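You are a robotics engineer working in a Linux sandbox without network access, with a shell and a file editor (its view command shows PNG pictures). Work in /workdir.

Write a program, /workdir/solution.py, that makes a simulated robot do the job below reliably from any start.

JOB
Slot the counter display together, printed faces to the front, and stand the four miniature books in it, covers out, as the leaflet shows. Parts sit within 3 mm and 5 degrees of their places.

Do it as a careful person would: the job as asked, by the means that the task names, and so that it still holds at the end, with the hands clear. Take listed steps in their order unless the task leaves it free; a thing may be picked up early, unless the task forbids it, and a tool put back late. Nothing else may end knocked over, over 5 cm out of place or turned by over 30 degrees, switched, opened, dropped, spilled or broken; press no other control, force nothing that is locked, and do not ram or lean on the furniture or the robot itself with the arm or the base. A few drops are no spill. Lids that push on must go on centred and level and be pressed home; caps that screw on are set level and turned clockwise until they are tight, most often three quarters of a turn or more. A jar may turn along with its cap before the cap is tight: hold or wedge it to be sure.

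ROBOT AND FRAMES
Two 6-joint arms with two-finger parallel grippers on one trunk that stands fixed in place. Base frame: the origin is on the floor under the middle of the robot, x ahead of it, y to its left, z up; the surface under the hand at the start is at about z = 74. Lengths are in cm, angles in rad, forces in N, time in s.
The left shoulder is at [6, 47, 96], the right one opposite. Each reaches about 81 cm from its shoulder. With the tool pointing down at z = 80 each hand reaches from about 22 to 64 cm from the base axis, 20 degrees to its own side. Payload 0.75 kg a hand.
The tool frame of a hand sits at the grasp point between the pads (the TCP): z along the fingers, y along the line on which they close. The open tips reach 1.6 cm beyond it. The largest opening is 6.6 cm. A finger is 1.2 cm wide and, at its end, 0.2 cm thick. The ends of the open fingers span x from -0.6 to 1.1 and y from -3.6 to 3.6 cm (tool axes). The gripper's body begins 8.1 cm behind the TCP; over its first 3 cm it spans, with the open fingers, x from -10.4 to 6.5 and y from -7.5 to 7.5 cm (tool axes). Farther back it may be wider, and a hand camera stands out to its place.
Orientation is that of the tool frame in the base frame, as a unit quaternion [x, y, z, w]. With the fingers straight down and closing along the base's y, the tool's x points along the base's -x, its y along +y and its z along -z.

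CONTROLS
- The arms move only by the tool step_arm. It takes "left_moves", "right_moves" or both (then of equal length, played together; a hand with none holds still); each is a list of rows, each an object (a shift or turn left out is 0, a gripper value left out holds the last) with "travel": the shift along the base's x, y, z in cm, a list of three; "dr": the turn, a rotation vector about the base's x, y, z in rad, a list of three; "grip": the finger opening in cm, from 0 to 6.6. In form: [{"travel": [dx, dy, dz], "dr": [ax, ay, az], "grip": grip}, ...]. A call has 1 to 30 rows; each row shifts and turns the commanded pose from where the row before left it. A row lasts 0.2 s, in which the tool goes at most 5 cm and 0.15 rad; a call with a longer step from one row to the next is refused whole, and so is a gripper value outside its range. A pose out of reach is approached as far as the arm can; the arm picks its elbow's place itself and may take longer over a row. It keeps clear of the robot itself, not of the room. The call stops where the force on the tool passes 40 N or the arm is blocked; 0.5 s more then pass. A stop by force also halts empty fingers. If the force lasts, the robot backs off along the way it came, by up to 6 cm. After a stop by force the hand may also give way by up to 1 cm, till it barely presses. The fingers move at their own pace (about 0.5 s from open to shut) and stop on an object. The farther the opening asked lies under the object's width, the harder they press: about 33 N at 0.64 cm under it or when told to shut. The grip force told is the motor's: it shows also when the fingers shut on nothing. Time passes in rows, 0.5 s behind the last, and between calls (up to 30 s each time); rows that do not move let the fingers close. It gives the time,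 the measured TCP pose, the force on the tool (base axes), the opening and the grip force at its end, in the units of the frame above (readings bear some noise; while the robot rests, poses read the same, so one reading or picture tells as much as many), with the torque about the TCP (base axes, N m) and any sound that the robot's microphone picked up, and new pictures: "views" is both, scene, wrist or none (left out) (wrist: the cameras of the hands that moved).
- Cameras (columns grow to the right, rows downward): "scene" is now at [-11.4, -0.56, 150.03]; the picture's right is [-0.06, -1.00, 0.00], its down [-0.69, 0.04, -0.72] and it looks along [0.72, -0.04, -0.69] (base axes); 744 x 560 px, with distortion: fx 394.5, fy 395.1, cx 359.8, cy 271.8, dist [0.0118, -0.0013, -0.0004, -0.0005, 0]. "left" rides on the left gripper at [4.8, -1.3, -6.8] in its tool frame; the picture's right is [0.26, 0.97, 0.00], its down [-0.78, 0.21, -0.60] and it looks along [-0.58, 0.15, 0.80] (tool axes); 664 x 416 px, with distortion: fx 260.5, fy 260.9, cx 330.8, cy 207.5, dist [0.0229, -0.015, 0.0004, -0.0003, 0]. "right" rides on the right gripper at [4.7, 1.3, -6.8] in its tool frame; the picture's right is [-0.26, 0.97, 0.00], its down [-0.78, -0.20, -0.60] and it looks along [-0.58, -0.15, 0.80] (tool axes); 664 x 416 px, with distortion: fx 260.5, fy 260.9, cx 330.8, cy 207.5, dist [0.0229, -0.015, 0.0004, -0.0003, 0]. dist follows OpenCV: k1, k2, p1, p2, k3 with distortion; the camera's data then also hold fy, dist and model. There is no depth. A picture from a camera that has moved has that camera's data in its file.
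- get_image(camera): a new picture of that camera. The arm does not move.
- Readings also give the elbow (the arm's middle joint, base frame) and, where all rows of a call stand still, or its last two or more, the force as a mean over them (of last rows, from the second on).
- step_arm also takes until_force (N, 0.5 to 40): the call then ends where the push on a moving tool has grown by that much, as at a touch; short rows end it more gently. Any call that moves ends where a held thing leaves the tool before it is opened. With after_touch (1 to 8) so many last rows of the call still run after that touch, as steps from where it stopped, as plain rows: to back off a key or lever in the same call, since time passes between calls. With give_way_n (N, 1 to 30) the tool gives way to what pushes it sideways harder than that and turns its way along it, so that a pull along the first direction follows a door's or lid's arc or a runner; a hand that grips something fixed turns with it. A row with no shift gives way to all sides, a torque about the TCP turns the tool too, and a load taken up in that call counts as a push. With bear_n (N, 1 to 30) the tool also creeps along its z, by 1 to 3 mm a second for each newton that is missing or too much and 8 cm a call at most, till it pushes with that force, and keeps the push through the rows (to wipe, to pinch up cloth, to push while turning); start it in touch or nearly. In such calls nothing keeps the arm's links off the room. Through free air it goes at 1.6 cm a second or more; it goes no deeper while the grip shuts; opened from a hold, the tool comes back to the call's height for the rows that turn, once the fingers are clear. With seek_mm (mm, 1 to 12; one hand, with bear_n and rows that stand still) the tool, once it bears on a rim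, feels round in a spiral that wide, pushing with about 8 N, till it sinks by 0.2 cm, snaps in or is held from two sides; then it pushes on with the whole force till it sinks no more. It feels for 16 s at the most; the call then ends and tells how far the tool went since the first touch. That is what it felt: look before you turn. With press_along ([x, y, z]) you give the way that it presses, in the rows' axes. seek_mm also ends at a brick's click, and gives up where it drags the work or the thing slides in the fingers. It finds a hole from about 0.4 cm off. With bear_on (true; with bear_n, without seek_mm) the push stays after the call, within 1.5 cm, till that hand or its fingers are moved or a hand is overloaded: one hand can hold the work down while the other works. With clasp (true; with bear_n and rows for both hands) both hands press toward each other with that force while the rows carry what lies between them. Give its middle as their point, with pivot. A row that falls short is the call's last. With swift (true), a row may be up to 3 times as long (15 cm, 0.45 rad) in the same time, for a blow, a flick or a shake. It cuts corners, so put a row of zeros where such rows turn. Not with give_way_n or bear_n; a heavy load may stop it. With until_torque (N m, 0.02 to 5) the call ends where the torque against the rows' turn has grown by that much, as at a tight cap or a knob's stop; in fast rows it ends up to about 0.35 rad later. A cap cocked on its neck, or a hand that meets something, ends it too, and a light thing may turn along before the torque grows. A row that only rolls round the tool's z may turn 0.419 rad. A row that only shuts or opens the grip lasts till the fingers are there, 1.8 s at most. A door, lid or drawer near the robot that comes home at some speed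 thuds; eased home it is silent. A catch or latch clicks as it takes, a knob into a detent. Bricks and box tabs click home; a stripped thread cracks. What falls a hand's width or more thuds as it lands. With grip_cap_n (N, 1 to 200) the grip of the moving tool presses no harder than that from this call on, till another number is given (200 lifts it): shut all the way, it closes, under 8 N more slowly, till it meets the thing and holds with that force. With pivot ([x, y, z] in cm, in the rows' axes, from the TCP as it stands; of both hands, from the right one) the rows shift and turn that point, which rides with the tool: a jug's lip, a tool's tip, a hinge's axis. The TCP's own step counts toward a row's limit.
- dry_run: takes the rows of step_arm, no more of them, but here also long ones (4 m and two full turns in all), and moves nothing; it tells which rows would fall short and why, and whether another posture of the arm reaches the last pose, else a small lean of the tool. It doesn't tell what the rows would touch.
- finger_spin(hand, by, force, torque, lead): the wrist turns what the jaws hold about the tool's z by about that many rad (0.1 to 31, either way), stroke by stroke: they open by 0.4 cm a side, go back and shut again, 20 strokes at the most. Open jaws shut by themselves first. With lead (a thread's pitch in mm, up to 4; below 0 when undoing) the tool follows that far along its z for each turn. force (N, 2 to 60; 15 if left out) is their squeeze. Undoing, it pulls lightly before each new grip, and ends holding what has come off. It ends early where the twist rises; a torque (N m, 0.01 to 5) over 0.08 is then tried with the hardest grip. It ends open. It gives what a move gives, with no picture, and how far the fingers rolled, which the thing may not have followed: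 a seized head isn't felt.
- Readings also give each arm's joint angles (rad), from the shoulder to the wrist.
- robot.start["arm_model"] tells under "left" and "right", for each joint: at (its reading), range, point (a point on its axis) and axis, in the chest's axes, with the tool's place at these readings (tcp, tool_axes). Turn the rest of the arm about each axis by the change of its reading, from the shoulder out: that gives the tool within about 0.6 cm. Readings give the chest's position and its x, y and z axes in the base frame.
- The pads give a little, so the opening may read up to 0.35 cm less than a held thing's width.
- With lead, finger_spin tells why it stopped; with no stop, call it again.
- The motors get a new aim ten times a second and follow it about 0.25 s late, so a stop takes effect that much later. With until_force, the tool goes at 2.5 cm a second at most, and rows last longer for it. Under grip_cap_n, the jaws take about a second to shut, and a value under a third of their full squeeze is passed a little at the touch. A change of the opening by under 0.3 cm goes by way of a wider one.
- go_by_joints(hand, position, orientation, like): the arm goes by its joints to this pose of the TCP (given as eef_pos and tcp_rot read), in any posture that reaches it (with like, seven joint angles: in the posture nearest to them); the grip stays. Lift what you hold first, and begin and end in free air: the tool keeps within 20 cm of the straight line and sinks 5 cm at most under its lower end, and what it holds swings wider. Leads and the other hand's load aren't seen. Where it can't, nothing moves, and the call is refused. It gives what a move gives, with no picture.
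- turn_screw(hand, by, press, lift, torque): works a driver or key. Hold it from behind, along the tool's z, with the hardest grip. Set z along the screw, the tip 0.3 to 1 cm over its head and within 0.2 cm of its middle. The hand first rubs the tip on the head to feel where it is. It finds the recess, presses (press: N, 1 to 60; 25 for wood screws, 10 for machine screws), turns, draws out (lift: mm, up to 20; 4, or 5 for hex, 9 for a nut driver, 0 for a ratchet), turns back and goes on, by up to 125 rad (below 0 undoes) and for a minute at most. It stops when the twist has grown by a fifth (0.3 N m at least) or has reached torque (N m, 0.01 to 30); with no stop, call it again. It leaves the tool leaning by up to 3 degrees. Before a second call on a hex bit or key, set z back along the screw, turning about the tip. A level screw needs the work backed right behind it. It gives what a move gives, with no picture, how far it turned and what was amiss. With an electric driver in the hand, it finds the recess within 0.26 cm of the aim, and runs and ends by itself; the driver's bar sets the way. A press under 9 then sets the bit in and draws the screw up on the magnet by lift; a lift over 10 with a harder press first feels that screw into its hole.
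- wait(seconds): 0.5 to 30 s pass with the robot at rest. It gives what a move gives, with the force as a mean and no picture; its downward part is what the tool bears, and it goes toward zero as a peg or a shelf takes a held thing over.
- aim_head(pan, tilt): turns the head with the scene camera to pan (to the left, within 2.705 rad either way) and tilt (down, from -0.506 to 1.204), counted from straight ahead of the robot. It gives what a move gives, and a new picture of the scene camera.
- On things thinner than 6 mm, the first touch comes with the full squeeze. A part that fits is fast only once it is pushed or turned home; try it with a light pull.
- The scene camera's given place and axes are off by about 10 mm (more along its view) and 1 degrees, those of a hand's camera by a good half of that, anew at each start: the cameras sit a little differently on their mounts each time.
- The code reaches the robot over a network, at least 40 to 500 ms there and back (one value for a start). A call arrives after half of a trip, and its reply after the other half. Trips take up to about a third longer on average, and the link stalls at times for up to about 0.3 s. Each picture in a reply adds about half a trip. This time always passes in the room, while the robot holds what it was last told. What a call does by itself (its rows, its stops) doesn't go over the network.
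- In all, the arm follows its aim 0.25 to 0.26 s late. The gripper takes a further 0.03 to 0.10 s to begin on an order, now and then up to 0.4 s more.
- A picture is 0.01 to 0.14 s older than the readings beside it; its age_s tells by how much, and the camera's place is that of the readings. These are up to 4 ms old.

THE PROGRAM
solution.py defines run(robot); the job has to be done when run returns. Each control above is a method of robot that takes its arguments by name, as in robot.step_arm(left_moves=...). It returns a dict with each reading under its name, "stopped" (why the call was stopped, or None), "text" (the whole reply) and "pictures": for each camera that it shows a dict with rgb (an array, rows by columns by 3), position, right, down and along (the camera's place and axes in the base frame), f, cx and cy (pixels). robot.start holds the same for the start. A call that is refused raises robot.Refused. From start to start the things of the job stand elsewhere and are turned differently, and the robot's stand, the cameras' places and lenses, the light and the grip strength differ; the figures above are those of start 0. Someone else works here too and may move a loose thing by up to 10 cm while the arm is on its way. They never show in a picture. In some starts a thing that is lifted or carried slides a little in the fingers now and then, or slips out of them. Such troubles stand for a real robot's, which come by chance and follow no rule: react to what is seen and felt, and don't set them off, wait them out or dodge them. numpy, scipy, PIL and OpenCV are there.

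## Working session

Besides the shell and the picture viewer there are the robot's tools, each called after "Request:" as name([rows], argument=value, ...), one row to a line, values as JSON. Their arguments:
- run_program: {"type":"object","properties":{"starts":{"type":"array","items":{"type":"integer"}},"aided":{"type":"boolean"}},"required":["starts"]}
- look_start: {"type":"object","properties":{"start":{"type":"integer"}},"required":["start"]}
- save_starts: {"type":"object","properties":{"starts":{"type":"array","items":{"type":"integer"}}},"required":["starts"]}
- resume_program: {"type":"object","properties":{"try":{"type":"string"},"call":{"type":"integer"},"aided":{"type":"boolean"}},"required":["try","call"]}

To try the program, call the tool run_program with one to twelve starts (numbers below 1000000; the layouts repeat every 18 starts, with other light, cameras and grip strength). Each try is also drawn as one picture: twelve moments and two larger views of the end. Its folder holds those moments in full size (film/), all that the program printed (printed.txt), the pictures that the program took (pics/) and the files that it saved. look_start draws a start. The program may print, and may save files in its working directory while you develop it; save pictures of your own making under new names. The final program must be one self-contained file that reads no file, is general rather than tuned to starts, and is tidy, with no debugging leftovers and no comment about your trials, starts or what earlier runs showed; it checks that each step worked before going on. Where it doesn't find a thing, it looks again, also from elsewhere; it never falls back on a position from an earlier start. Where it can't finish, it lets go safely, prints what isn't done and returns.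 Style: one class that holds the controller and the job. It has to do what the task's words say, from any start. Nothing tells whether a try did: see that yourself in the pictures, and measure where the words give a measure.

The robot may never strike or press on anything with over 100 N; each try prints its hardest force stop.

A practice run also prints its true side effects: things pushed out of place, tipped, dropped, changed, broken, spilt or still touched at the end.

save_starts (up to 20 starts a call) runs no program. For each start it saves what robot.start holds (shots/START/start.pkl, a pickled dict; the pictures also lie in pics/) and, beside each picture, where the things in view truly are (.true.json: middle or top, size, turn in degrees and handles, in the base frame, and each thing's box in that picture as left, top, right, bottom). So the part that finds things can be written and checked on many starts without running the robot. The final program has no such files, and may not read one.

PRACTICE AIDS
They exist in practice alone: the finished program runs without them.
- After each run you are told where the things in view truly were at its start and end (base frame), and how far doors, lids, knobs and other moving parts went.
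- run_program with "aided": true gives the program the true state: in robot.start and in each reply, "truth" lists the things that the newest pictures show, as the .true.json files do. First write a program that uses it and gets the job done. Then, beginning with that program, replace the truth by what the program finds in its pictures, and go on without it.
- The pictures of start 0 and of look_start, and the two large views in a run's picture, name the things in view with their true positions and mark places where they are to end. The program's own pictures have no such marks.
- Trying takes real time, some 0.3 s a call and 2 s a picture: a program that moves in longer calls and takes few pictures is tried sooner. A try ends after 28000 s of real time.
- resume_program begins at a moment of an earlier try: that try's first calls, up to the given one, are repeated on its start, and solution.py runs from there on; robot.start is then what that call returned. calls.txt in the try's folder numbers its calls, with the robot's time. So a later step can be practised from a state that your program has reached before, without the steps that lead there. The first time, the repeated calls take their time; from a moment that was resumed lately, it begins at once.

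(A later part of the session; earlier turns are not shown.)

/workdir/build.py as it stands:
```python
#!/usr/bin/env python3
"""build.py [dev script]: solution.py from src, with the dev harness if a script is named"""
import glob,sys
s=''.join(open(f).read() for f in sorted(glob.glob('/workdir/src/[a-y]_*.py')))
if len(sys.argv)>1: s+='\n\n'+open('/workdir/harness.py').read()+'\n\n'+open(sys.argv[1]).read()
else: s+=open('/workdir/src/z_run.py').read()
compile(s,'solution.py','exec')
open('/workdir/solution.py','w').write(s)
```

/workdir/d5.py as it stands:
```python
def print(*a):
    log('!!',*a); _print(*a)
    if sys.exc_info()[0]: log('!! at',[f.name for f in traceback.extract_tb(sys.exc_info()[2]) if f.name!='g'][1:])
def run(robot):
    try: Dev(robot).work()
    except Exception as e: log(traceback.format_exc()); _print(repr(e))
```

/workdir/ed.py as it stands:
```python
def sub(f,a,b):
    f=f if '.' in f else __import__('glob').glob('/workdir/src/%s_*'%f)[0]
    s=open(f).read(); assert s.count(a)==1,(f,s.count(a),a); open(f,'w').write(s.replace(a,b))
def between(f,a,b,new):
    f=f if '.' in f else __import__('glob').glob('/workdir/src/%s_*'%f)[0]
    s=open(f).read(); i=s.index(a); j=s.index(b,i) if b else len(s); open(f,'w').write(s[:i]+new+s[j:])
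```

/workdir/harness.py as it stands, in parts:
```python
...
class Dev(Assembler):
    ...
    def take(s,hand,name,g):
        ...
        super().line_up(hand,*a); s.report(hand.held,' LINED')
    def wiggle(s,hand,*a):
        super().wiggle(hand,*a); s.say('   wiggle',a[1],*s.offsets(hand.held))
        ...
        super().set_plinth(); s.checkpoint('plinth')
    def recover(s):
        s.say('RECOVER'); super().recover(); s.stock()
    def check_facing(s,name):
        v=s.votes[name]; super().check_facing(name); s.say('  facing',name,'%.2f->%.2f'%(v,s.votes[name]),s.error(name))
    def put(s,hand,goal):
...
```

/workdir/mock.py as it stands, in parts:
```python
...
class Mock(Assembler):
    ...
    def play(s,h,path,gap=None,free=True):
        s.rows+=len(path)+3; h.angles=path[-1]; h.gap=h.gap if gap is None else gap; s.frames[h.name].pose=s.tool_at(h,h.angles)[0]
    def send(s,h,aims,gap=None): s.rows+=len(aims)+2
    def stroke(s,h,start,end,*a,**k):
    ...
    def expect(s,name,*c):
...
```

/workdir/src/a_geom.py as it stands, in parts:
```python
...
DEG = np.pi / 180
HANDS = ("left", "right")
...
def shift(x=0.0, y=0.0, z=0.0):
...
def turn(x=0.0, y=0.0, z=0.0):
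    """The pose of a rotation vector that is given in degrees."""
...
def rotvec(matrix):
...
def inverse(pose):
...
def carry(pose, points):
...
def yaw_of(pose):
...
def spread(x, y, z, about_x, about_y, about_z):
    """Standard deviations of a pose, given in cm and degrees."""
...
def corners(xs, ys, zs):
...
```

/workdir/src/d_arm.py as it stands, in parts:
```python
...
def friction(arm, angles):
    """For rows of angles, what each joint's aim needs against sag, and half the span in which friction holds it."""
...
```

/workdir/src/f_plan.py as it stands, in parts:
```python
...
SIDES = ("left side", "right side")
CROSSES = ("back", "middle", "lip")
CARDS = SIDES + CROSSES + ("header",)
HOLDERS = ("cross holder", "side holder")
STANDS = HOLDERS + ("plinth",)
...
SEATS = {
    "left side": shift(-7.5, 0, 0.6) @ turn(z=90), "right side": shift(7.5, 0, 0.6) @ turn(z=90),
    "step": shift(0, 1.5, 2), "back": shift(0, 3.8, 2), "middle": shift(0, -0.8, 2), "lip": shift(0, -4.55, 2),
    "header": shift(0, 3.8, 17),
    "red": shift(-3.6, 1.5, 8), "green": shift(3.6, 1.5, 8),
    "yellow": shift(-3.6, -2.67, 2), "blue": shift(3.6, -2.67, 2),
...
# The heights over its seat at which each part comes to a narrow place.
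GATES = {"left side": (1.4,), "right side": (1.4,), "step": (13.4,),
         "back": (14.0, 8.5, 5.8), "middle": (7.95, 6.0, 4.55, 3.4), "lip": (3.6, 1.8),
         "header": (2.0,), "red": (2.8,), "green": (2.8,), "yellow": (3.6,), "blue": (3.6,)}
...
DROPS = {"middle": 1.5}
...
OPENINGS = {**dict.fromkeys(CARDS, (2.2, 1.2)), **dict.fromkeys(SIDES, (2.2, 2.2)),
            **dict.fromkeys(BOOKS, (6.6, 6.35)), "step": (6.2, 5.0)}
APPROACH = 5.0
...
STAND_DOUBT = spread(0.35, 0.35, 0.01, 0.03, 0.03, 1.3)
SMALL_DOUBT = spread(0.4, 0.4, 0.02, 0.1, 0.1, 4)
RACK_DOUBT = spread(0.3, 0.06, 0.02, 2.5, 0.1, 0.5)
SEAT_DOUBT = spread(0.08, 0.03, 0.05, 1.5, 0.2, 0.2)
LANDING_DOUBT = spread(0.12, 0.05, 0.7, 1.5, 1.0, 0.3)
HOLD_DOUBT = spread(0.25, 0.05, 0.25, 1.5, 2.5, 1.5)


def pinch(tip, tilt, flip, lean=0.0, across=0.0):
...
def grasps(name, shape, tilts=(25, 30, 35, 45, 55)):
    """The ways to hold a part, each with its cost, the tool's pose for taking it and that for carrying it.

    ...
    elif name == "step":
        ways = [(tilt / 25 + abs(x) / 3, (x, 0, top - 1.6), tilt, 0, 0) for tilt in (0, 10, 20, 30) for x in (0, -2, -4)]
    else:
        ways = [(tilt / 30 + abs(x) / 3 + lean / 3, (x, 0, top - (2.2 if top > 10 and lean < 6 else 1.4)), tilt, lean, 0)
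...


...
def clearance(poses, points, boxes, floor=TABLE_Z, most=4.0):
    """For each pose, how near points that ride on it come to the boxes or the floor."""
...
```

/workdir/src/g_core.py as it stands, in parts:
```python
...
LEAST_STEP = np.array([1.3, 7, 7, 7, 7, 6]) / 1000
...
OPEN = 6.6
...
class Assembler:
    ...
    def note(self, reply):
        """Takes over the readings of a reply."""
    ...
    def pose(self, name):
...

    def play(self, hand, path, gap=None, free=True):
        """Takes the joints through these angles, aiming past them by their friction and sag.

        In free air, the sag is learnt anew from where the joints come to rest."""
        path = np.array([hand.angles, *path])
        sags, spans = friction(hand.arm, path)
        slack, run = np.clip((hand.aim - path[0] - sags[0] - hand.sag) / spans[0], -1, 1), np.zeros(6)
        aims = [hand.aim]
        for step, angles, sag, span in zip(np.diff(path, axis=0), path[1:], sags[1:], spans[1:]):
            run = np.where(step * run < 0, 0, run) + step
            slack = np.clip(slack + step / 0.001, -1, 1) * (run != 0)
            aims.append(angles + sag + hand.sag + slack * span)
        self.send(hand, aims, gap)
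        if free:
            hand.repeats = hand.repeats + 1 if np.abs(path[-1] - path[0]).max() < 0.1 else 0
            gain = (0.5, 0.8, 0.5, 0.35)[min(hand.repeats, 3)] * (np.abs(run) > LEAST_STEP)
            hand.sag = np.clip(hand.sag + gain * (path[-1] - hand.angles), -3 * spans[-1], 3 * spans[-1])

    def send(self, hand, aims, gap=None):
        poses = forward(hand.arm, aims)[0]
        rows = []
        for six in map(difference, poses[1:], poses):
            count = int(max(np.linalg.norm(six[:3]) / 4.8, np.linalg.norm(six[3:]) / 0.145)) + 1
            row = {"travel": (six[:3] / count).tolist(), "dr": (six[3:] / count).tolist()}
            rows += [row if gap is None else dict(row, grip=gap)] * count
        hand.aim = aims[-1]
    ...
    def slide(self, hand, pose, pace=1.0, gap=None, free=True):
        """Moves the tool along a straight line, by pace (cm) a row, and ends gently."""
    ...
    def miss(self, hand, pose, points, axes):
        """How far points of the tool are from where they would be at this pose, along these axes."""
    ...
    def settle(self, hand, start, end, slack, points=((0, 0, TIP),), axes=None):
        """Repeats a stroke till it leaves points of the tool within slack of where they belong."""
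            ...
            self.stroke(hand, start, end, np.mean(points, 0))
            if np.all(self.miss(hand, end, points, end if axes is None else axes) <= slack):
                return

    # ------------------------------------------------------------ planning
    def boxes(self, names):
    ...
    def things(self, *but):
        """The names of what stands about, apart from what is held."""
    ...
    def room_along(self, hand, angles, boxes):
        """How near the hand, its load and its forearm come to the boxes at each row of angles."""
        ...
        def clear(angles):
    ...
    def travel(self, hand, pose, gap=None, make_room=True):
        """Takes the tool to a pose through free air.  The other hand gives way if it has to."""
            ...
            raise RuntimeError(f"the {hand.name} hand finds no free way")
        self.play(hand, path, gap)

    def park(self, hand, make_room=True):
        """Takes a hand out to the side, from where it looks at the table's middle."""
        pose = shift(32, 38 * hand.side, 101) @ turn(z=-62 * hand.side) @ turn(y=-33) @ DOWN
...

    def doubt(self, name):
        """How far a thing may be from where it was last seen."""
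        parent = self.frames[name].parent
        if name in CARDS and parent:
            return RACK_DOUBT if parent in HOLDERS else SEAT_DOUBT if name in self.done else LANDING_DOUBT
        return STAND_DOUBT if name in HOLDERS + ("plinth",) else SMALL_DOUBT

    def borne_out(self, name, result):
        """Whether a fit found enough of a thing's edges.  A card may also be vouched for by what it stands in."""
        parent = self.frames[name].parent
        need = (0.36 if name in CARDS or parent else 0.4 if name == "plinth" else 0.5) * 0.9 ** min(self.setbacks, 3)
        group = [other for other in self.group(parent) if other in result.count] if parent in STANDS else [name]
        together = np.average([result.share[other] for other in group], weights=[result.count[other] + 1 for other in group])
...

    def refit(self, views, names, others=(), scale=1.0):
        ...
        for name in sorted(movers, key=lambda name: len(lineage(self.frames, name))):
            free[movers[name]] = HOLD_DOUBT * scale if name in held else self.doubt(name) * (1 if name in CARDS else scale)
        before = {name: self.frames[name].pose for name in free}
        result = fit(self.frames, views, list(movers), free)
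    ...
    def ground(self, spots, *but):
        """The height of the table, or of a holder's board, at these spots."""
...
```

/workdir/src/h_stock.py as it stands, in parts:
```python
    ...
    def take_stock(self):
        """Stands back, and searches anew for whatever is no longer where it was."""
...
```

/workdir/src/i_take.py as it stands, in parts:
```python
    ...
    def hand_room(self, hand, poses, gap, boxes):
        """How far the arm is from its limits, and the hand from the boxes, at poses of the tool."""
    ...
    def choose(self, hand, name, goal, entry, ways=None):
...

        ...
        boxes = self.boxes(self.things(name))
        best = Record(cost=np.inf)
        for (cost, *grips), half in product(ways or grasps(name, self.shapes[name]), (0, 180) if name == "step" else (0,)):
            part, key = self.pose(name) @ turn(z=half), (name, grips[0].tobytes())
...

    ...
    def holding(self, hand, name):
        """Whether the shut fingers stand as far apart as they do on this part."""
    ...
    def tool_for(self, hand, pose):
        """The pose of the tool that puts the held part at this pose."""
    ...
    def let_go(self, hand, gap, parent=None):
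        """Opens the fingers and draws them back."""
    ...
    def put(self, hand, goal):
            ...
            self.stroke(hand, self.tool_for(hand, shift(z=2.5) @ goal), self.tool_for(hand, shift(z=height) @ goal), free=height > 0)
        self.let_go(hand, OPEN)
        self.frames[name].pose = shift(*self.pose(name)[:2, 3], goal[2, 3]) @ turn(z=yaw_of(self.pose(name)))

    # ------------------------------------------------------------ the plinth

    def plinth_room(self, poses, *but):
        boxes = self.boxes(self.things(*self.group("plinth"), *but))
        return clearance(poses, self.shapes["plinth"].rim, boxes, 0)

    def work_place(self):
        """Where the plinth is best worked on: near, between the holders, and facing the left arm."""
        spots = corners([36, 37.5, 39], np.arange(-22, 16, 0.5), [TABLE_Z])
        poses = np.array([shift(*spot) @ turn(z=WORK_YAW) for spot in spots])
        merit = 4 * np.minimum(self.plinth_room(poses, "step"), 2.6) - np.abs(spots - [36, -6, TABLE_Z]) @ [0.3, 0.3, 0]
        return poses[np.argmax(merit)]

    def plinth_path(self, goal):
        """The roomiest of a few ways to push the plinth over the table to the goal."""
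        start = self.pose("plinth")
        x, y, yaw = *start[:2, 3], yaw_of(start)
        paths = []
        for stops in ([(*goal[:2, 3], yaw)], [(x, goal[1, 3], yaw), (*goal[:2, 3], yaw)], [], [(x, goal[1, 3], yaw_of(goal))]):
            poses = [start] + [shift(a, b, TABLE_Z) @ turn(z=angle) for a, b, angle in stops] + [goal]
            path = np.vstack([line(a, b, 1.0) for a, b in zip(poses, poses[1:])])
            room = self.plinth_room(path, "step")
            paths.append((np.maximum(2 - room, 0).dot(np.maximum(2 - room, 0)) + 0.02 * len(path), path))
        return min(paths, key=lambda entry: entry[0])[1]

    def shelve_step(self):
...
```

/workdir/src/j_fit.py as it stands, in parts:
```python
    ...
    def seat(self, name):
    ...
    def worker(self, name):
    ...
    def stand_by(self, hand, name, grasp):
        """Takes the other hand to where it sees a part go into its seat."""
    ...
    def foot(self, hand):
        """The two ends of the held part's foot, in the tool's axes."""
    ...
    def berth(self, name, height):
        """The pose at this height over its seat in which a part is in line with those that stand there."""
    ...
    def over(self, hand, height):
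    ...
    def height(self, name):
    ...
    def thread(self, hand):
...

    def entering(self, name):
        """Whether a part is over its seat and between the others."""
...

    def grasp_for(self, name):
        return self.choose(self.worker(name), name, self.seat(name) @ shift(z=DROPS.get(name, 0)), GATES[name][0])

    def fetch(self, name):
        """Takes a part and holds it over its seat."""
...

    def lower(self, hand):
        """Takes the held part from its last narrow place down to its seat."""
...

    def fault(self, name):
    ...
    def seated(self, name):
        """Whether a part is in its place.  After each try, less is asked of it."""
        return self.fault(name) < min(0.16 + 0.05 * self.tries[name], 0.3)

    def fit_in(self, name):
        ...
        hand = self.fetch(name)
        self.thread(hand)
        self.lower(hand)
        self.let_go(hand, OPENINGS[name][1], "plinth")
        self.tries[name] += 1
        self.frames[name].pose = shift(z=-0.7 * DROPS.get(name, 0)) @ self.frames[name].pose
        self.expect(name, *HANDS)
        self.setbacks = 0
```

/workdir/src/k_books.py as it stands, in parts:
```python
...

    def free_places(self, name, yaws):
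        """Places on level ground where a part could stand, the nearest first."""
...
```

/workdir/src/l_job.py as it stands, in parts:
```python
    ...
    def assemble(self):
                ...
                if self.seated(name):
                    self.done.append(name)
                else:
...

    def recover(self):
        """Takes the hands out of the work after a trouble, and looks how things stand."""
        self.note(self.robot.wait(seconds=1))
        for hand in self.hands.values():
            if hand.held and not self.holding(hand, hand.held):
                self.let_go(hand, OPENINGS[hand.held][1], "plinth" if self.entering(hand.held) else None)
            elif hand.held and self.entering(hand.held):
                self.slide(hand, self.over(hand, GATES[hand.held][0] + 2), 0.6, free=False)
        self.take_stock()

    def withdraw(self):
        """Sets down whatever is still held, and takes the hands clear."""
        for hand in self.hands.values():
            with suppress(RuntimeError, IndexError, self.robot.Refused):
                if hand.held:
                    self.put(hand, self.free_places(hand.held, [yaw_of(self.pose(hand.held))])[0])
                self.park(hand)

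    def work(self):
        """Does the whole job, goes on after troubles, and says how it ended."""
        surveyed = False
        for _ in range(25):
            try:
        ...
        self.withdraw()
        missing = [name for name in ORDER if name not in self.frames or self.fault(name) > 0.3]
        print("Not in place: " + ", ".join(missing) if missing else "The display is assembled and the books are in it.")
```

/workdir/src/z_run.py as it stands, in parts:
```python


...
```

```bash
cd /workdir && cp -r src tmp/src_v3 && cat > p1.py <<'E'
from ed import *
# ---- plan
sub('f','"step": (13.4,)','"step": (14.0,)')
sub('f','"lip": shift(0, -4.55, 2)','"lip": shift(0, -4.58, 2)')
sub('f','''SEAT_DOUBT = spread(0.08, 0.03, 0.05, 1.5, 0.2, 0.2)
''','''SEAT_DOUBT = spread(0.01, 0.01, 0.01, 0.3, 0.05, 0.05)
LEANING_DOUBT = spread(0.03, 0.02, 0.02, 1.5, 0.1, 0.1)
''')
sub('f','''HOLD_DOUBT = spread(0.25, 0.05, 0.25, 1.5, 2.5, 1.5)
''','''HOLD_DOUBT = spread(0.25, 0.05, 0.25, 1.5, 2.5, 1.5)
CLAMP_DOUBT = spread(0.25, 0.02, 0.25, 0.5, 2.5, 0.5)
''')
sub('f','''        ways = [(tilt / 25 + abs(x) / 3, (x, 0, top - 1.6), tilt, 0, 0) for tilt in (0, 10, 20, 30) for x in (0, -2, -4)]
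''','''        ways = [(tilt / 25 + abs(x) / 3 + 2.3 - depth, (x, 0, top - depth), tilt, 0, 0)
                for tilt in (0, 10, 20, 30) for x in (0, -2, -4) for depth in (2.3, 1.6)]
''')
# ---- core
between('g','    def play(self','    def send(','''    def play(self, hand, path, gap=None, free=True):
        """Takes the joints through these angles, aiming past them by their friction and sag.

        In free air, the sag is learnt anew from where the joints come to rest."""
        path = np.array([hand.angles, *path])
        sags, spans = friction(hand.arm, path)
        slack, run = np.clip((hand.aim - path[0] - sags[0] - hand.sag) / spans[0], -1, 1), np.zeros(6)
        aims = [hand.aim]
        for step, angles, sag, span in zip(np.diff(path, axis=0), path[1:], sags[1:], spans[1:]):
            run = np.where(step * run < 0, 0, run) + step
            slack = np.clip(slack + step / 0.001, -1, 1) * (run != 0)
            aims.append(angles + sag + hand.sag + slack * span)
        self.send(hand, aims, gap)
        if free:
            hand.repeats = hand.repeats + 1 if np.abs(path[-1] - path[0]).max() < 0.1 else 0
            gain = (0.5, 0.8, 0.5, 0.35)[min(hand.repeats, 3)] * (np.abs(run) > LEAST_STEP)
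            hand.sag = np.clip(hand.sag + gain * (path[-1] - hand.angles), -3 * spans[-1], 3 * spans[-1])

    def reckon_aim(self, hand):
        """In free air, corrects the record of the arm's aim by what friction and sag cannot explain."""
        sag, span = (values[0] for values in friction(hand.arm, hand.angles))
        hand.sag = np.clip(hand.sag, -1.5 * span, 1.5 * span)
        hand.aim = np.clip(hand.aim, hand.angles + sag - 2.5 * span, hand.angles + sag + 2.5 * span)

''')
sub('g','''        self.play(hand, path, gap)

    def park''','''        self.play(hand, path, gap)
        self.reckon_aim(hand)

    def park''')
sub('g','''            if np.all(self.miss(hand, end, points, end if axes is None else axes) <= slack):
                return
''','''            miss = self.miss(hand, end, points, end if axes is None else axes)
            if np.all(miss <= slack):
                return
        if miss.max() > 0.9:
            raise RuntimeError(f"something is in the {hand.name} hand's way")
''')
between('g','    def doubt(self','    def borne_out','''    def doubt(self, name):
        """How far a thing may be from where it was last seen.  The sides are free to lean till the back ties them."""
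        parent = self.frames[name].parent
        if name in [hand.held for hand in self.hands.values()]:
            return HOLD_DOUBT if name in CARDS else CLAMP_DOUBT
        if name in self.done:
            return SEAT_DOUBT if "back" in self.done else LEANING_DOUBT
        if name in CARDS and parent:
            return RACK_DOUBT if parent in HOLDERS else LANDING_DOUBT
        return STAND_DOUBT if name in STANDS else SMALL_DOUBT

''')
sub('g','''            free[movers[name]] = HOLD_DOUBT * scale if name in held else self.doubt(name) * (1 if name in CARDS else scale)
''','''            free[movers[name]] = self.doubt(name) * (1 if name in self.done or name in CARDS and name not in held else scale)
''')
# ---- take
sub('i','''product(ways or grasps(name, self.shapes[name]), (0, 180) if name == "step" else (0,)):''',
 '''product(ways or grasps(name, self.shapes[name]), halves):''')
sub('i','''        best = Record(cost=np.inf)
        for (cost''','''        best, halves = Record(cost=np.inf), (0, 180) if name == "step" and self.frames[name].parent is None else (0,)
        for (cost''')
sub('i','''        self.let_go(hand, OPEN)
        self.frames[name].pose = shift(*self.pose(name)[:2, 3], goal[2, 3]) @ turn(z=yaw_of(self.pose(name)))
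''','''        self.let_go(hand, OPEN)
        self.stand_upright(name, goal[2, 3])

    def stand_upright(self, name, height):
        """Notes that a part has come to stand level at this height."""
        middle = self.frames[name].pose @ shift(z=self.shapes[name].high[2] / 2)
        self.frames[name].pose = shift(*middle[:2, 3], height) @ turn(z=yaw_of(middle))

    def free_places(self, name, yaws):
        """Places on level ground where a part could stand, the nearest first."""
        shape, here = self.shapes[name], self.pose(name)[:3, 3]
        spots = here + corners(np.arange(-20, 21, 2), np.arange(-20, 21, 2), [0])
        spots = spots[(spots[:, 0] > 30) & (spots[:, 0] < 56)]
        spots[:, 2] = self.ground(spots)
        poses = np.array([shift(*spot) @ turn(z=yaw) for spot in spots[np.argsort(np.hypot(*(spots - here)[:, :2].T))] for yaw in yaws])
        base = corners(*zip(shape.low, shape.high))
        level = np.array([np.ptp(self.ground(carry(pose, base))) == 0 for pose in poses])
        return poses[level & (clearance(shift(z=1.3) @ poses, shape.rim, self.boxes(self.things(name)), 0) > 1.2)]

    def set_aside(self, hand):
        """Stands the held part at the nearest free place where the hand has room."""
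        goals = self.free_places(hand.held, yaw_of(self.pose(hand.held)) + np.array([0, -30, 30, -60, 60]))
        for goal in goals:
            poses = self.tool_for(hand, np.array([goal, shift(z=3) @ goal]))
            if np.min(self.hand_room(hand, np.vstack([poses, poses @ shift(z=-APPROACH)]), OPEN, self.boxes(self.things()))) > 1.5:
                return self.put(hand, goal)
        raise RuntimeError(f"there is no free place for the {hand.held}")
''')
between('k','    def free_places','    def check_facing','')
# ---- fit
between('j','    def entering(','    def grasp_for','''    def sidle(self, hand):
        """Takes the step in between the sides, which may lean.

        It goes in askew, so that one back corner comes first and eases its side outward."""
        middle = (inverse(self.seat("step")) @ self.berth("step", 10))[0, 3]
        way = (-1 if middle > 0 else 1) * (-1) ** self.setbacks

        def tool(aside, height, yaw):
            return self.tool_for(hand, self.seat("step") @ shift(middle + way * aside, 0, height) @ turn(z=way * yaw) @ shift(y=-2))

        self.settle(hand, tool(-0.5, 14.6, 6), tool(-0.5, 13, 6), 0.22, self.foot(hand), self.seat("step"))
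        self.expect("step", *HANDS)
        for stops in ([(-0.5, 10.9, 6)], [(0.4, 10.9, 6), (0.4, 9.2, 6)], [(-middle * way, 8, 0)]):
            for stop in stops:
                self.slide(hand, tool(*stop), 0.35, free=False)
            self.expect("step", *HANDS)
            if self.height("step") > stops[-1][1] + 0.55:
                raise RuntimeError("the step does not go in")

    def entering(self, name):
        """Whether a part is over its seat and between the others."""
        offsets = self.offsets(name)
        return np.abs(offsets[:, :2]).max() < 3.5 and offsets[:, 2].min() < GATES[name][0] + 1

''')
between('j','    def fetch(','    def lower(','''    def cramped(self, hand):
        """Whether the held part has slid so far in the fingers that the hand has no room at its seat."""
        tool = self.over(hand, DROPS.get(hand.held, 0))
        return np.min(self.hand_room(hand, tool[None], OPENINGS[hand.held][1], self.boxes(self.things()))) < -0.15

    def fetch(self, name):
        """Takes a part and holds it over its seat."""
        hand = self.worker(name)
        if hand.held and name not in CARDS and self.cramped(hand):
            self.set_aside(hand)
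        if not hand.held:
            grasp = self.grasp_for(name)
            self.stand_by(hand, name, grasp.carrying)
            self.take(hand, name, grasp)
        if not self.entering(name):
            self.travel(hand, self.tool_for(hand, self.seat(name) @ shift(0, -2 * (name not in CARDS), GATES[name][0] + 2)))
        self.stand_by(hand, name, inverse(self.pose(name)) @ self.pose(hand.name))
        self.expect(name, *HANDS)
        if name not in CARDS and self.cramped(hand):
            raise RuntimeError(f"the {name} has slid in the fingers")
        return hand

''')
sub('j','min(0.16 + 0.05 * self.tries[name], 0.3)','min(0.145 + 0.035 * self.tries[name] + 0.05 * (name in CARDS), 0.3)')
sub('j','''        self.thread(hand)
        self.lower(hand)
        self.let_go(hand, OPENINGS[name][1], "plinth")
        self.tries[name] += 1
        self.frames[name].pose = shift(z=-0.7 * DROPS.get(name, 0)) @ self.frames[name].pose
        self.expect(name, *HANDS)
        self.setbacks = 0
''','''        if name != "step":
            self.thread(hand)
        elif self.height(name) > 7:
            self.sidle(hand)
        self.lower(hand)
        self.let_go(hand, OPENINGS[name][1], "plinth")
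        self.tries[name] += 1
        if name in CARDS:
            self.frames[name].pose = shift(z=-0.7 * DROPS.get(name, 0)) @ self.frames[name].pose
        else:
            self.stand_upright(name, SEATS[name][2, 3])
        self.expect(name, *HANDS)
        self.setbacks = 0

    def tick_off(self, name):
        """Counts a part as done.  One that stands in slots can do no more than lean."""
        self.done.append(name)
        if name in SIDES + CROSSES:
            self.frames[name].pose = SEATS[name] @ turn(x=rotvec(inverse(SEATS[name]) @ self.frames[name].pose)[0] / DEG)
''')
sub('l','self.done.append(name)','self.tick_off(name)')
between('l','    def recover(','    def work(','''    def recover(self):
        """Takes the hands out of the work after a trouble, and looks how things stand."""
        self.note(self.robot.wait(seconds=1))
        for hand in self.hands.values():
            if hand.held and not self.holding(hand, hand.held):
                self.let_go(hand, OPENINGS[hand.held][1], "plinth" if self.entering(hand.held) else None)
            elif hand.held and self.entering(hand.held):
                rise = GATES[hand.held][0] + 2 - self.offsets(hand.held)[:, 2].min()
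                self.slide(hand, shift(z=rise) @ self.pose(hand.name), 0.6, free=False)
            elif self.room_along(hand, hand.angles, self.boxes(self.things()))[0] < 0.6:
                self.slide(hand, shift(z=3) @ self.pose(hand.name) @ shift(z=0 if hand.held else -2), 0.6, free=False)
        self.take_stock()

    def withdraw(self):
        """Sets down whatever is still held, and takes the hands clear."""
        for hand in self.hands.values():
            with suppress(RuntimeError, self.robot.Refused):
                if hand.held:
                    self.set_aside(hand)
                self.park(hand)

''')
sub('l','if name not in self.frames or self.fault(name) > 0.3]','if name not in self.done and (name not in self.frames or self.fault(name) > 0.3)]')
E
python3 p1.py && sed -i 's/    def wiggle(s,hand,\*a):/    def slide(s,hand,pose,*a,**k):\n        super().slide(hand,pose,*a,**k)\n        if hand.held=="step" and s.entering("step"): s.say("   slid",*s.offsets("step"),"miss",difference(s.pose(hand.name),pose)*[1,1,1,57,57,57])\n    def reckon_aim(s,hand):\n        a=hand.aim.copy(); super().reckon_aim(hand)\n        if np.abs(a-hand.aim).max()>.002: s.say("   reckon",hand.name,((hand.aim-a)*1000).round())\n    def wiggle(s,hand,*a):/' harness.py && ./build.py d5.py && python3 mock.py "m.assemble(); m.withdraw()" 3 4 0 2>&1 | cut -c1-400
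```

```text
3 [ 36. -10.] 471s 200p 26cpu step:0.0 t0 | put [  8. -27.] -77 | drag -111 r2.7 | left:1.2 t30 | righ:2.0 t50 | step:1.0 t0 | back:0.3 t0 | midd:0.3 t0 | lip:2.4 t0 | head:0.3 t0 | gree:0.9 t35 | yell:2.0 t35 | blue:2.0 t35 | TURN | red:0.0 t0 | put [-0. -0.] -100 | red:1.2 t35
4 [ 36. -10.] 421s 186p 22cpu drag 52 r2.6 | left:1.6 t40 | righ:2.0 t50 | step:1.0 t0 | back:6.1 t15 | midd:0.3 t0 | lip:2.5 t0 | head:0.3 t0 | red:0.9 t35 | gree:1.2 t35 | yell:2.0 t35 | blue:2.0 t35
0 [36. -5.] 462s 192p 21cpu step:0.0 t0 | put [  6. -28.] -87 | drag 53 r2.8 | left:0.8 t20 | righ:1.2 t30 | step:1.0 t0 | back:1.8 t30 | midd:0.3 t0 | lip:2.2 t0 | head:0.7 t10 | red:0.9 t35 | yell:2.0 t35 | gree:1.2 t35 | blue:2.0 t35
```

```bash
cd /workdir && cat > p2.py <<'E'
from ed import *
between('g','    def reckon_aim(','    def send(','''    def reckon_aim(self, hand, lag):
        """Corrects the record of the arm's aim where, in free air, the joints lag by more than sag can explain."""
        span = 1.5 * friction(hand.arm, hand.angles)[1][0]
        sag = np.clip(lag, -span, span)
        hand.aim, hand.sag = hand.aim - lag + sag, np.where(sag == lag, hand.sag, sag)

''')
sub('g','''        self.play(hand, path, gap)
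        self.reckon_aim(hand)
''','''        meant = path[-1] + hand.sag
        self.play(hand, path, gap)
        self.reckon_aim(hand, meant - hand.angles)
''')
sub('harness.py','def reckon_aim(s,hand):','def reckon_aim(s,hand,lag):')
sub('harness.py','super().reckon_aim(hand)','super().reckon_aim(hand,lag)')
E
python3 p2.py && ./build.py d5.py
```

```text
(no output)
```

Request:
resume_program(try="021_start22", call=88, aided=true)

```text
start 22: the program ran to its end; ended at 1530 s after 730 calls; force stops 0; side effects: none; picture: runs/022_start22/film.png
truly, at the start (base frame, cm): display plinth middle [46.2, -12.7, 75.0], turned 173.0 degrees; side panel middle [59.8, 14.6, 82.5], turned -100.0 degrees; side panel middle [58.6, 7.7, 82.5], turned -100.0 degrees; front lip middle [41.2, -39.8, 76.6], turned -77.0 degrees; middle panel middle [60.5, -35.4, 79.2], turned -77.0 degrees; back panel middle [66.1, -34.2, 83.3], turned -77.0 degrees; card step middle [43.9, -31.2, 77.8], turned 99.0 degrees; header sign middle [54.3, -36.8, 78.8], turned -77.0 degrees; red miniature book middle [48.1, 8.6, 78.9], turned 170.0 degrees; green miniature book middle [43.3, 18.9, 78.9], turned 170.0 degrees; yellow miniature book middle [49.7, 17.9, 78.9], turned 170.0 degrees; blue miniature book middle [41.2, 7.1, 78.9], turned 158.0 degrees; cross panel holder middle [53.8, -36.9, 75.0], turned -77.0 degrees; side panel holder middle [53.4, 12.5, 75.1], turned -100.0 degrees
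truly, at the end (base frame, cm): display plinth middle [36.2, -9.9, 75.0], turned -136.0 degrees; side panel middle [30.7, -15.2, 82.3], turned -136.0 degrees; side panel middle [47.7, 0.9, 76.1], turned 64.0 degrees; front lip middle [32.9, -6.6, 78.0], turned -136.0 degrees; middle panel middle [35.5, -9.3, 80.6], turned -135.0 degrees; back panel middle [38.6, -12.7, 84.7], turned -135.0 degrees; card step middle [37.5, -10.8, 79.0], turned -135.0 degrees; header sign middle [38.4, -12.8, 95.1], turned -135.0 degrees; red miniature book middle [39.7, -8.5, 86.1], turned 135.0 degrees; green miniature book middle [34.8, -13.8, 86.1], turned 134.0 degrees; yellow miniature book middle [36.9, -5.4, 80.1], turned 134.0 degrees; blue miniature book middle [31.7, -10.5, 80.1], turned 134.0 degrees; cross panel holder middle [53.8, -37.0, 75.0], turned -77.0 degrees; side panel holder middle [53.4, 12.5, 75.1], turned -100.0 degrees
resumed /workdir/runs/021_start22/ck_088_right-side_179.1.pkl
Trouble: the back does not stay in its place
Trouble: the blue is not where it was
The display is assembled and the books are in it.
```

View /workdir/runs/022_start22/film.png

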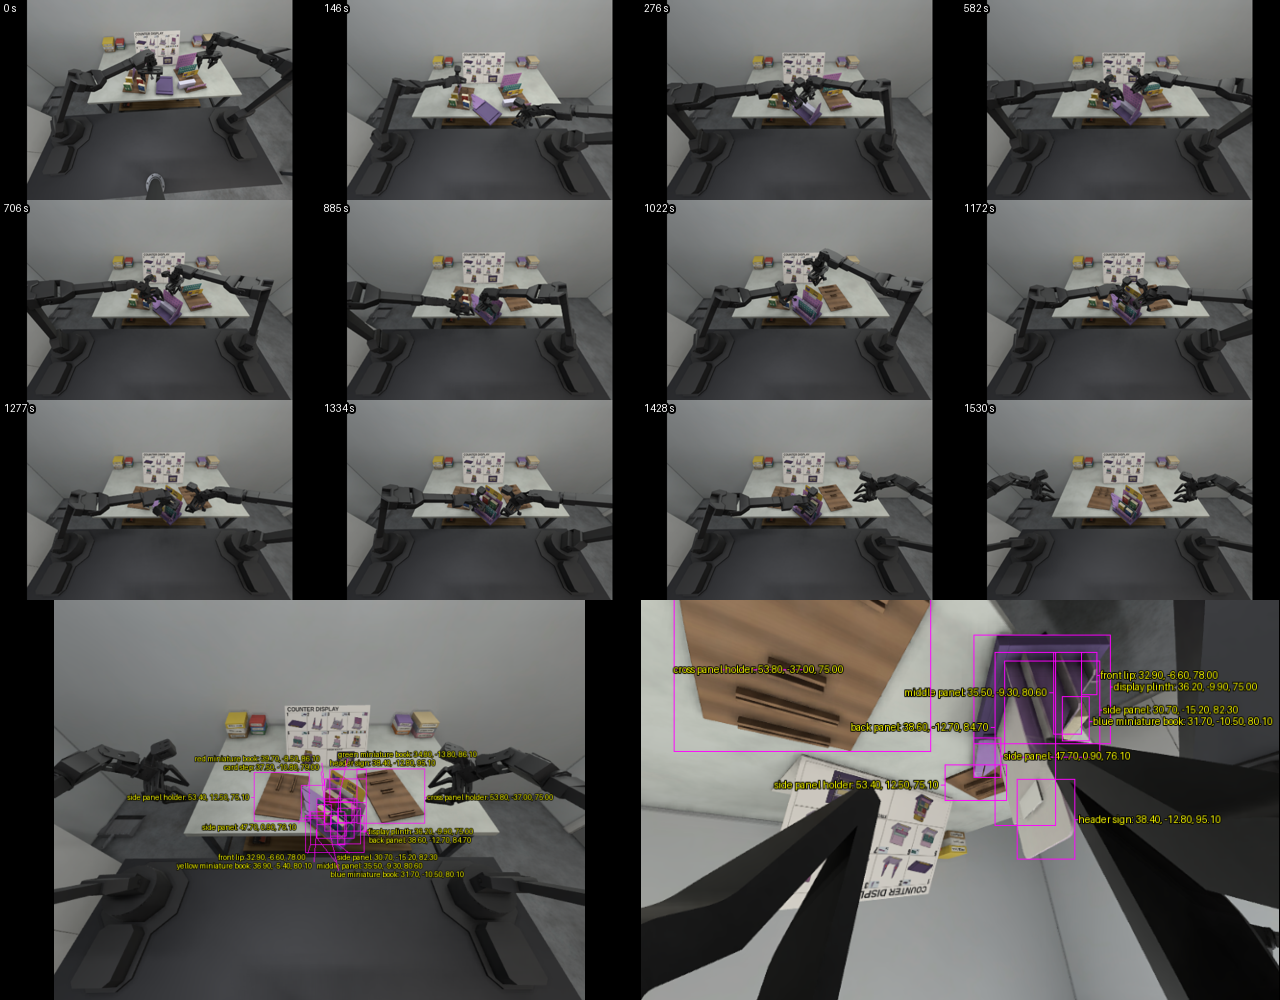

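```bash
cd /workdir; W=170 ./lg2 022_start22 | grep -v "stroke\|gap" | head -48
```

```text
!! resumed /workdir/runs/021_start22/ck_088_right-side_179.1.pkl
[89 183s] reckon left [. 0 . -5. -3. 11.]
[89 183s] TAKE step cost 1.0 tilt 0
[90 188s] reckon right [. 0 . 2. 0 -8.]
[92 188s] fit#19 right+scene step 103/0.90 moved [-.02 -.05 0 . .01 -.13] err [.31 -.34 -.] -.2 1.0s
[95 192s] fit#20 right+scene step 112/0.82 moved [.03 -.07 -.01 0 .02 .13] err [.37 -.3 -.01] -.0 1.1s
[96 199s] THRUST r miss [-.16 -.02 -.18] rot [-.2 -.3 .2]
[100 212s] reckon right [. 0 2. 0 . 8.]
[102 220s] reckon left [. 0 . 22. 0 -32.]
[104 220s] fit#21 left+right step 165/0.74 left side 69/0.04 moved [.16 .05 -.19 .53 -.63 .51] err [.38 -.09 -.07] .7 .8s
[108 226s] fit#22 left+right step 165/0.84 left side 63/0.08 moved [.02 .01 -.03 .21 .05 -.03] err [.43 -.16 -.16] .6 .7s
[109 229s] slid [.55 -1.59 11.1] [.47 -3.12 11.07] miss [-.2 .27 .19 .33 .11 -.13]
[111 229s] fit#23 left+right step 163/0.88 left side 53/0.09 moved [. .06 -.11 .36 .17 -.08] err [.42 -.15 -.23] .3 .7s
[112 232s] slid [-.29 -1.24 10.79] [-.37 -2.77 10.84] miss [.01 .01 -.09 -.06 .2 -.13]
[113 234s] slid [-.32 -1.17 9.12] [-.39 -2.61 9.17] miss [.09 -.02 -.06 -.25 .05 .27]
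[115 234s] fit#24 left+right step 157/0.87 left side 68/0.10 moved [.01 -.14 -.24 -1.37 .17 .01] err [.4 -.12 -.49] .6 .6s
[116 237s] slid [-.02 -1.9 7.7] [-.02 -1.89 7.72] miss [.08 -.04 -.29 -.21 -.06 .02]
[118 237s] fit#25 left+right step 156/0.86 left side 69/0.01 moved [.01 -.06 .01 -.6 .1 .02] err [.31 -.12 -.58] .1 .6s
[119 241s] slid [. .03 1.93] [. .15 1.99] miss [.07 -.06 -.05 -.08 .26 -.1]
[123 246s] fit#26 left+right step 136/0.49 left side 120/0.08 moved [-.14 -.22 -.09 -.44 -.17 -.16] err [.38 .09 -.6] -.4 .5s
[129 256s] fit#27 left+right step 135/0.50 left side 128/0.05 moved [.03 -.07 -.01 -.05 -.38 .32] err [.32 .08 -.64] -.2 .9s
[129 256s] LINED step ends [.02 -.04 .3] [.02 .28 .41] lean .0 mid [0 .12 .36] true [-.12 -.16 1.] yaw 2 tilt 1 Fz 1.5
[130 261s] THRUST r miss [.03 .15 .07] rot [.1 .1 -.3]
[132 261s] fit#28 left+right step 125/0.50 left side 128/0.06 moved [.04 -.09 -.14 -.61 -.34 -.03] err [.29 .19 -.76] -.2 .5s
[132 261s] PUSHED to -.10 step ends [.02 .11 -.2] [.02 .14 -.13] lean -.5 mid [. .15 -.16] true [-.05 -.09 .6] yaw 1 tilt 1 Fz 1.4
[133 266s] THRUST r miss [.11 -.05 -.04] rot [-.4 -.3 -.3]
[135 266s] fit#29 left+right step 123/0.49 left side 131/0.05 moved [-.19 .12 .04 .75 .85 .13] err [.36 .2 -.79] .3 .5s
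[135 266s] PUSHED to -.10 step ends [-.07 0 -.02] [-.07 .17 -.16] lean .3 mid [-.04 .06 -.09] true [-.11 -.3 .7] yaw 1 tilt 2 Fz 1.4
[140 270s] fit#30 left+right step 132/0.82 left side 240/0.03 moved [-.14 .02 -.03 -.01 -.01 .2] err [.44 .35 -.03] .4 .8s
[140 270s] FREE fault .40 step ends [-.14 -.33 -.03] [-.14 -.2 -.03] lean -.0 mid [-.14 -.27 -.03] true [-.04 -.23 .] yaw 1 tilt 0 Fz -2.4
[140 270s] == checkpoint step
[141 276s] reckon left [. 0 6. -4. -8. 12.]
[141 276s] TAKE step cost .6 tilt 0
[144 277s] fit#31 right+scene step 88/0.99 left side 161/0.07 moved [.64 .17 -.01 -.01 0 -.42] err [.1 -.21 -.04] -.0 1.3s
[147 281s] fit#32 right+scene step 104/0.99 left side 128/0.06 moved [-.05 .05 -.01 -.01 .01 .02] err [.17 -.22 -.05] .0 .9s
[148 288s] THRUST r miss [.12 .04 -.14] rot [0 -.3 .3]
[150 291s] slid [.27 -.54 2.64] [.27 -.37 2.63] miss [-.12 -.13 .04 -.03 .22 .13]
[152 291s] fit#33 left+right step 147/0.45 plinth 174/0.46 left side 156/0.06 moved [-.04 .02 -.06 .14 -.05 .63] err [-.01 -.26 -.02] .6 .7s
[156 298s] fit#34 left+right step 132/0.54 plinth 172/0.48 left side 149/0.06 moved [-.45 -.03 .02 -.24 .3 -.12] err [.34 .1 -.04] .9 .7s
[160 304s] fit#35 left+right step 153/0.52 plinth 173/0.47 left side 142/0.05 moved [.02 .03 -.05 -.28 0 -.1] err [.29 -.04 -.08] .7 .7s
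[160 304s] LINED step ends [.02 -.09 .52] [.02 .13 .52] lean -.4 mid [.02 .04 .52] true [-.05 .05 .6] yaw 0 tilt 0 Fz 1.4
[161 308s] THRUST r miss [-.03 -.05 .1] rot [-.4 0 .2]
[163 308s] fit#36 left+right step 126/0.73 left side 135/0.06 moved [-.08 -.06 -.08 -.52 -.11 -.35] err [.37 .05 -.08] .4 .6s
[163 308s] PUSHED to -.10 step ends [-.06 -.13 -.09] [-.06 -.05 -.07] lean -1.0 mid [-.07 -.04 -.08] true [-.12 -.02 .] yaw 0 tilt 0 Fz 4.1
[164 313s] THRUST r miss [.05 0 -.02] rot [-.2 .1 .4]
[166 313s] fit#37 left+right step 125/0.51 left side 135/0.06 moved [-.04 0 .01 -.17 .37 -.02] err [.39 .08 -.11] .2 .6s
[166 313s] PUSHED to -.10 step ends [.04 -.07 -.05] [.04 .23 -.17] lean -.4 mid [.07 .1 -.11] true [.01 .13 .] yaw 1 tilt 1 Fz 1.3
[171 318s] fit#38 left+right step 162/0.87 left side 234/0.03 moved [.08 .06 -.02 -.01 .01 -.07] err [.39 -.06 -.02] .1 .9s
```

```bash
cd /workdir && W=190 ./lg2 021_start22 "TAKE left" | head -32; python3 rp.py 021_start22 10 11 12 2>&1 | tail -3
```

```text
[27 72s] TAKE left side cost 2.6 tilt 40
[30 76s] fit#5 left+scene left side 127/0.49 moved [.16 .3 -.02 -.47 .03 1.46] err [.65 .11 -.01] .6 1.0s
[31 80s] stroke l miss [.28 .25 .32] rot [-.6 .6 -.1]
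[33 80s] fit#6 left+scene left side 134/0.46 moved [-.15 -.17 .01 -.2 -.02 -.26] err [.48 -.01 -.01] .4 1.0s
[34 84s] stroke l miss [.1 .15 -.04] rot [-.1 .2 -.5]
[35 86s] stroke l miss [.21 .1 .07] rot [-.5 .5 -.2]
[36 92s] THRUST l miss [.06 .17 .02] rot [-.6 .2 -.]
[37 93s] gap left .0 -> .18
[42 104s] fit#7 left+right left side 226/0.63 moved [.06 .01 .09 .19 .29 -.43] err [.35 .01 .15] -.8 .7s
[43 107s] stroke l miss [-.15 .08 -.13] rot [.2 .3 .]
[44 110s] stroke l miss [.17 .13 -.01] rot [.3 -.3 -.]
[45 112s] stroke l miss [.03 -.02 .05] rot [.1 0 -.1]
[47 112s] fit#8 left+right left side 238/0.63 moved [.02 -.06 -.04 -.71 .07 .19] err [.29 -.03 .06] -.6 .7s
[47 112s] LINED left side ends [.1 -.04 1.87] [.1 .03 1.85] lean -.6 mid [.11 .07 1.86] true [.09 .07 1.8] yaw 1 tilt 1 Fz 1.3
[48 117s] THRUST l miss [.16 -.07 .41] rot [.1 -.3 -.3]
[49 120s] wiggle .25 [-.04 -.02 .33] [-.04 .02 .34]
[51 120s] fit#9 left+right left side 219/0.65 moved [-.16 .01 -.02 .14 .49 -.2] err [.35 -.01 -.08] -.9 .7s
[51 120s] PUSHED to .80 left side ends [-.12 .09 .36] [-.12 -.04 .27] lean .2 mid [-.06 0 .32] true [.08 -.07 .4] yaw 0 tilt 1 Fz .2
[52 123s] THRUST l miss [-.02 0 .01] rot [.2 -.1 .]
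[54 123s] fit#10 left+right left side 212/0.66 moved [.01 .02 .07 -.01 .01 -.38] err [.38 -.04 -.02] -.7 .7s
[54 123s] PUSHED to -.10 left side ends [-.09 .01 -.03] [-.09 -.06 -.01] lean .2 mid [-.1 -.04 -.02] true [.08 -.07 .] yaw 0 tilt 1 Fz .5
[56 126s] gap left 2.2 -> 2.18
[59 128s] fit#11 left+right left side 248/0.79 moved [-.06 .03 -.06 -.84 -.1 .07] err [.43 0 -.02] -.7 .6s
[59 128s] FREE fault .00 left side ends [-.14 .03 -.04] [-.14 -.05 -.01] lean -.6 mid [-.16 .07 -.03] true [.01 0 .] yaw 0 tilt 0 Fz -.7
[59 128s] == checkpoint left side
[60 132s] TAKE right side cost 2.0 tilt 50
[63 136s] fit#12 left+scene right side 124/0.38 moved [.05 -.09 .01 .02 -.01 -.15] err [.44 -.05 -.01] .0 .4s
[64 139s] stroke l miss [-.13 -.04 -.11] rot [.1 -.4 -.4]
[66 139s] fit#13 left+scene right side 125/0.37 moved [-.08 -.04 0 0 0 .1] err [.36 -.07 -.01] .1 .9s
[67 146s] THRUST l miss [-.18 .09 .08] rot [-.6 -.2 -.6]
[68 147s] gap left .0 -> .2
[73 158s] fit#14 left+right right side 206/0.62 moved [.01 .03 -.29 .32 -.16 .41] err [.31 -.06 .12] .6 .7s
```

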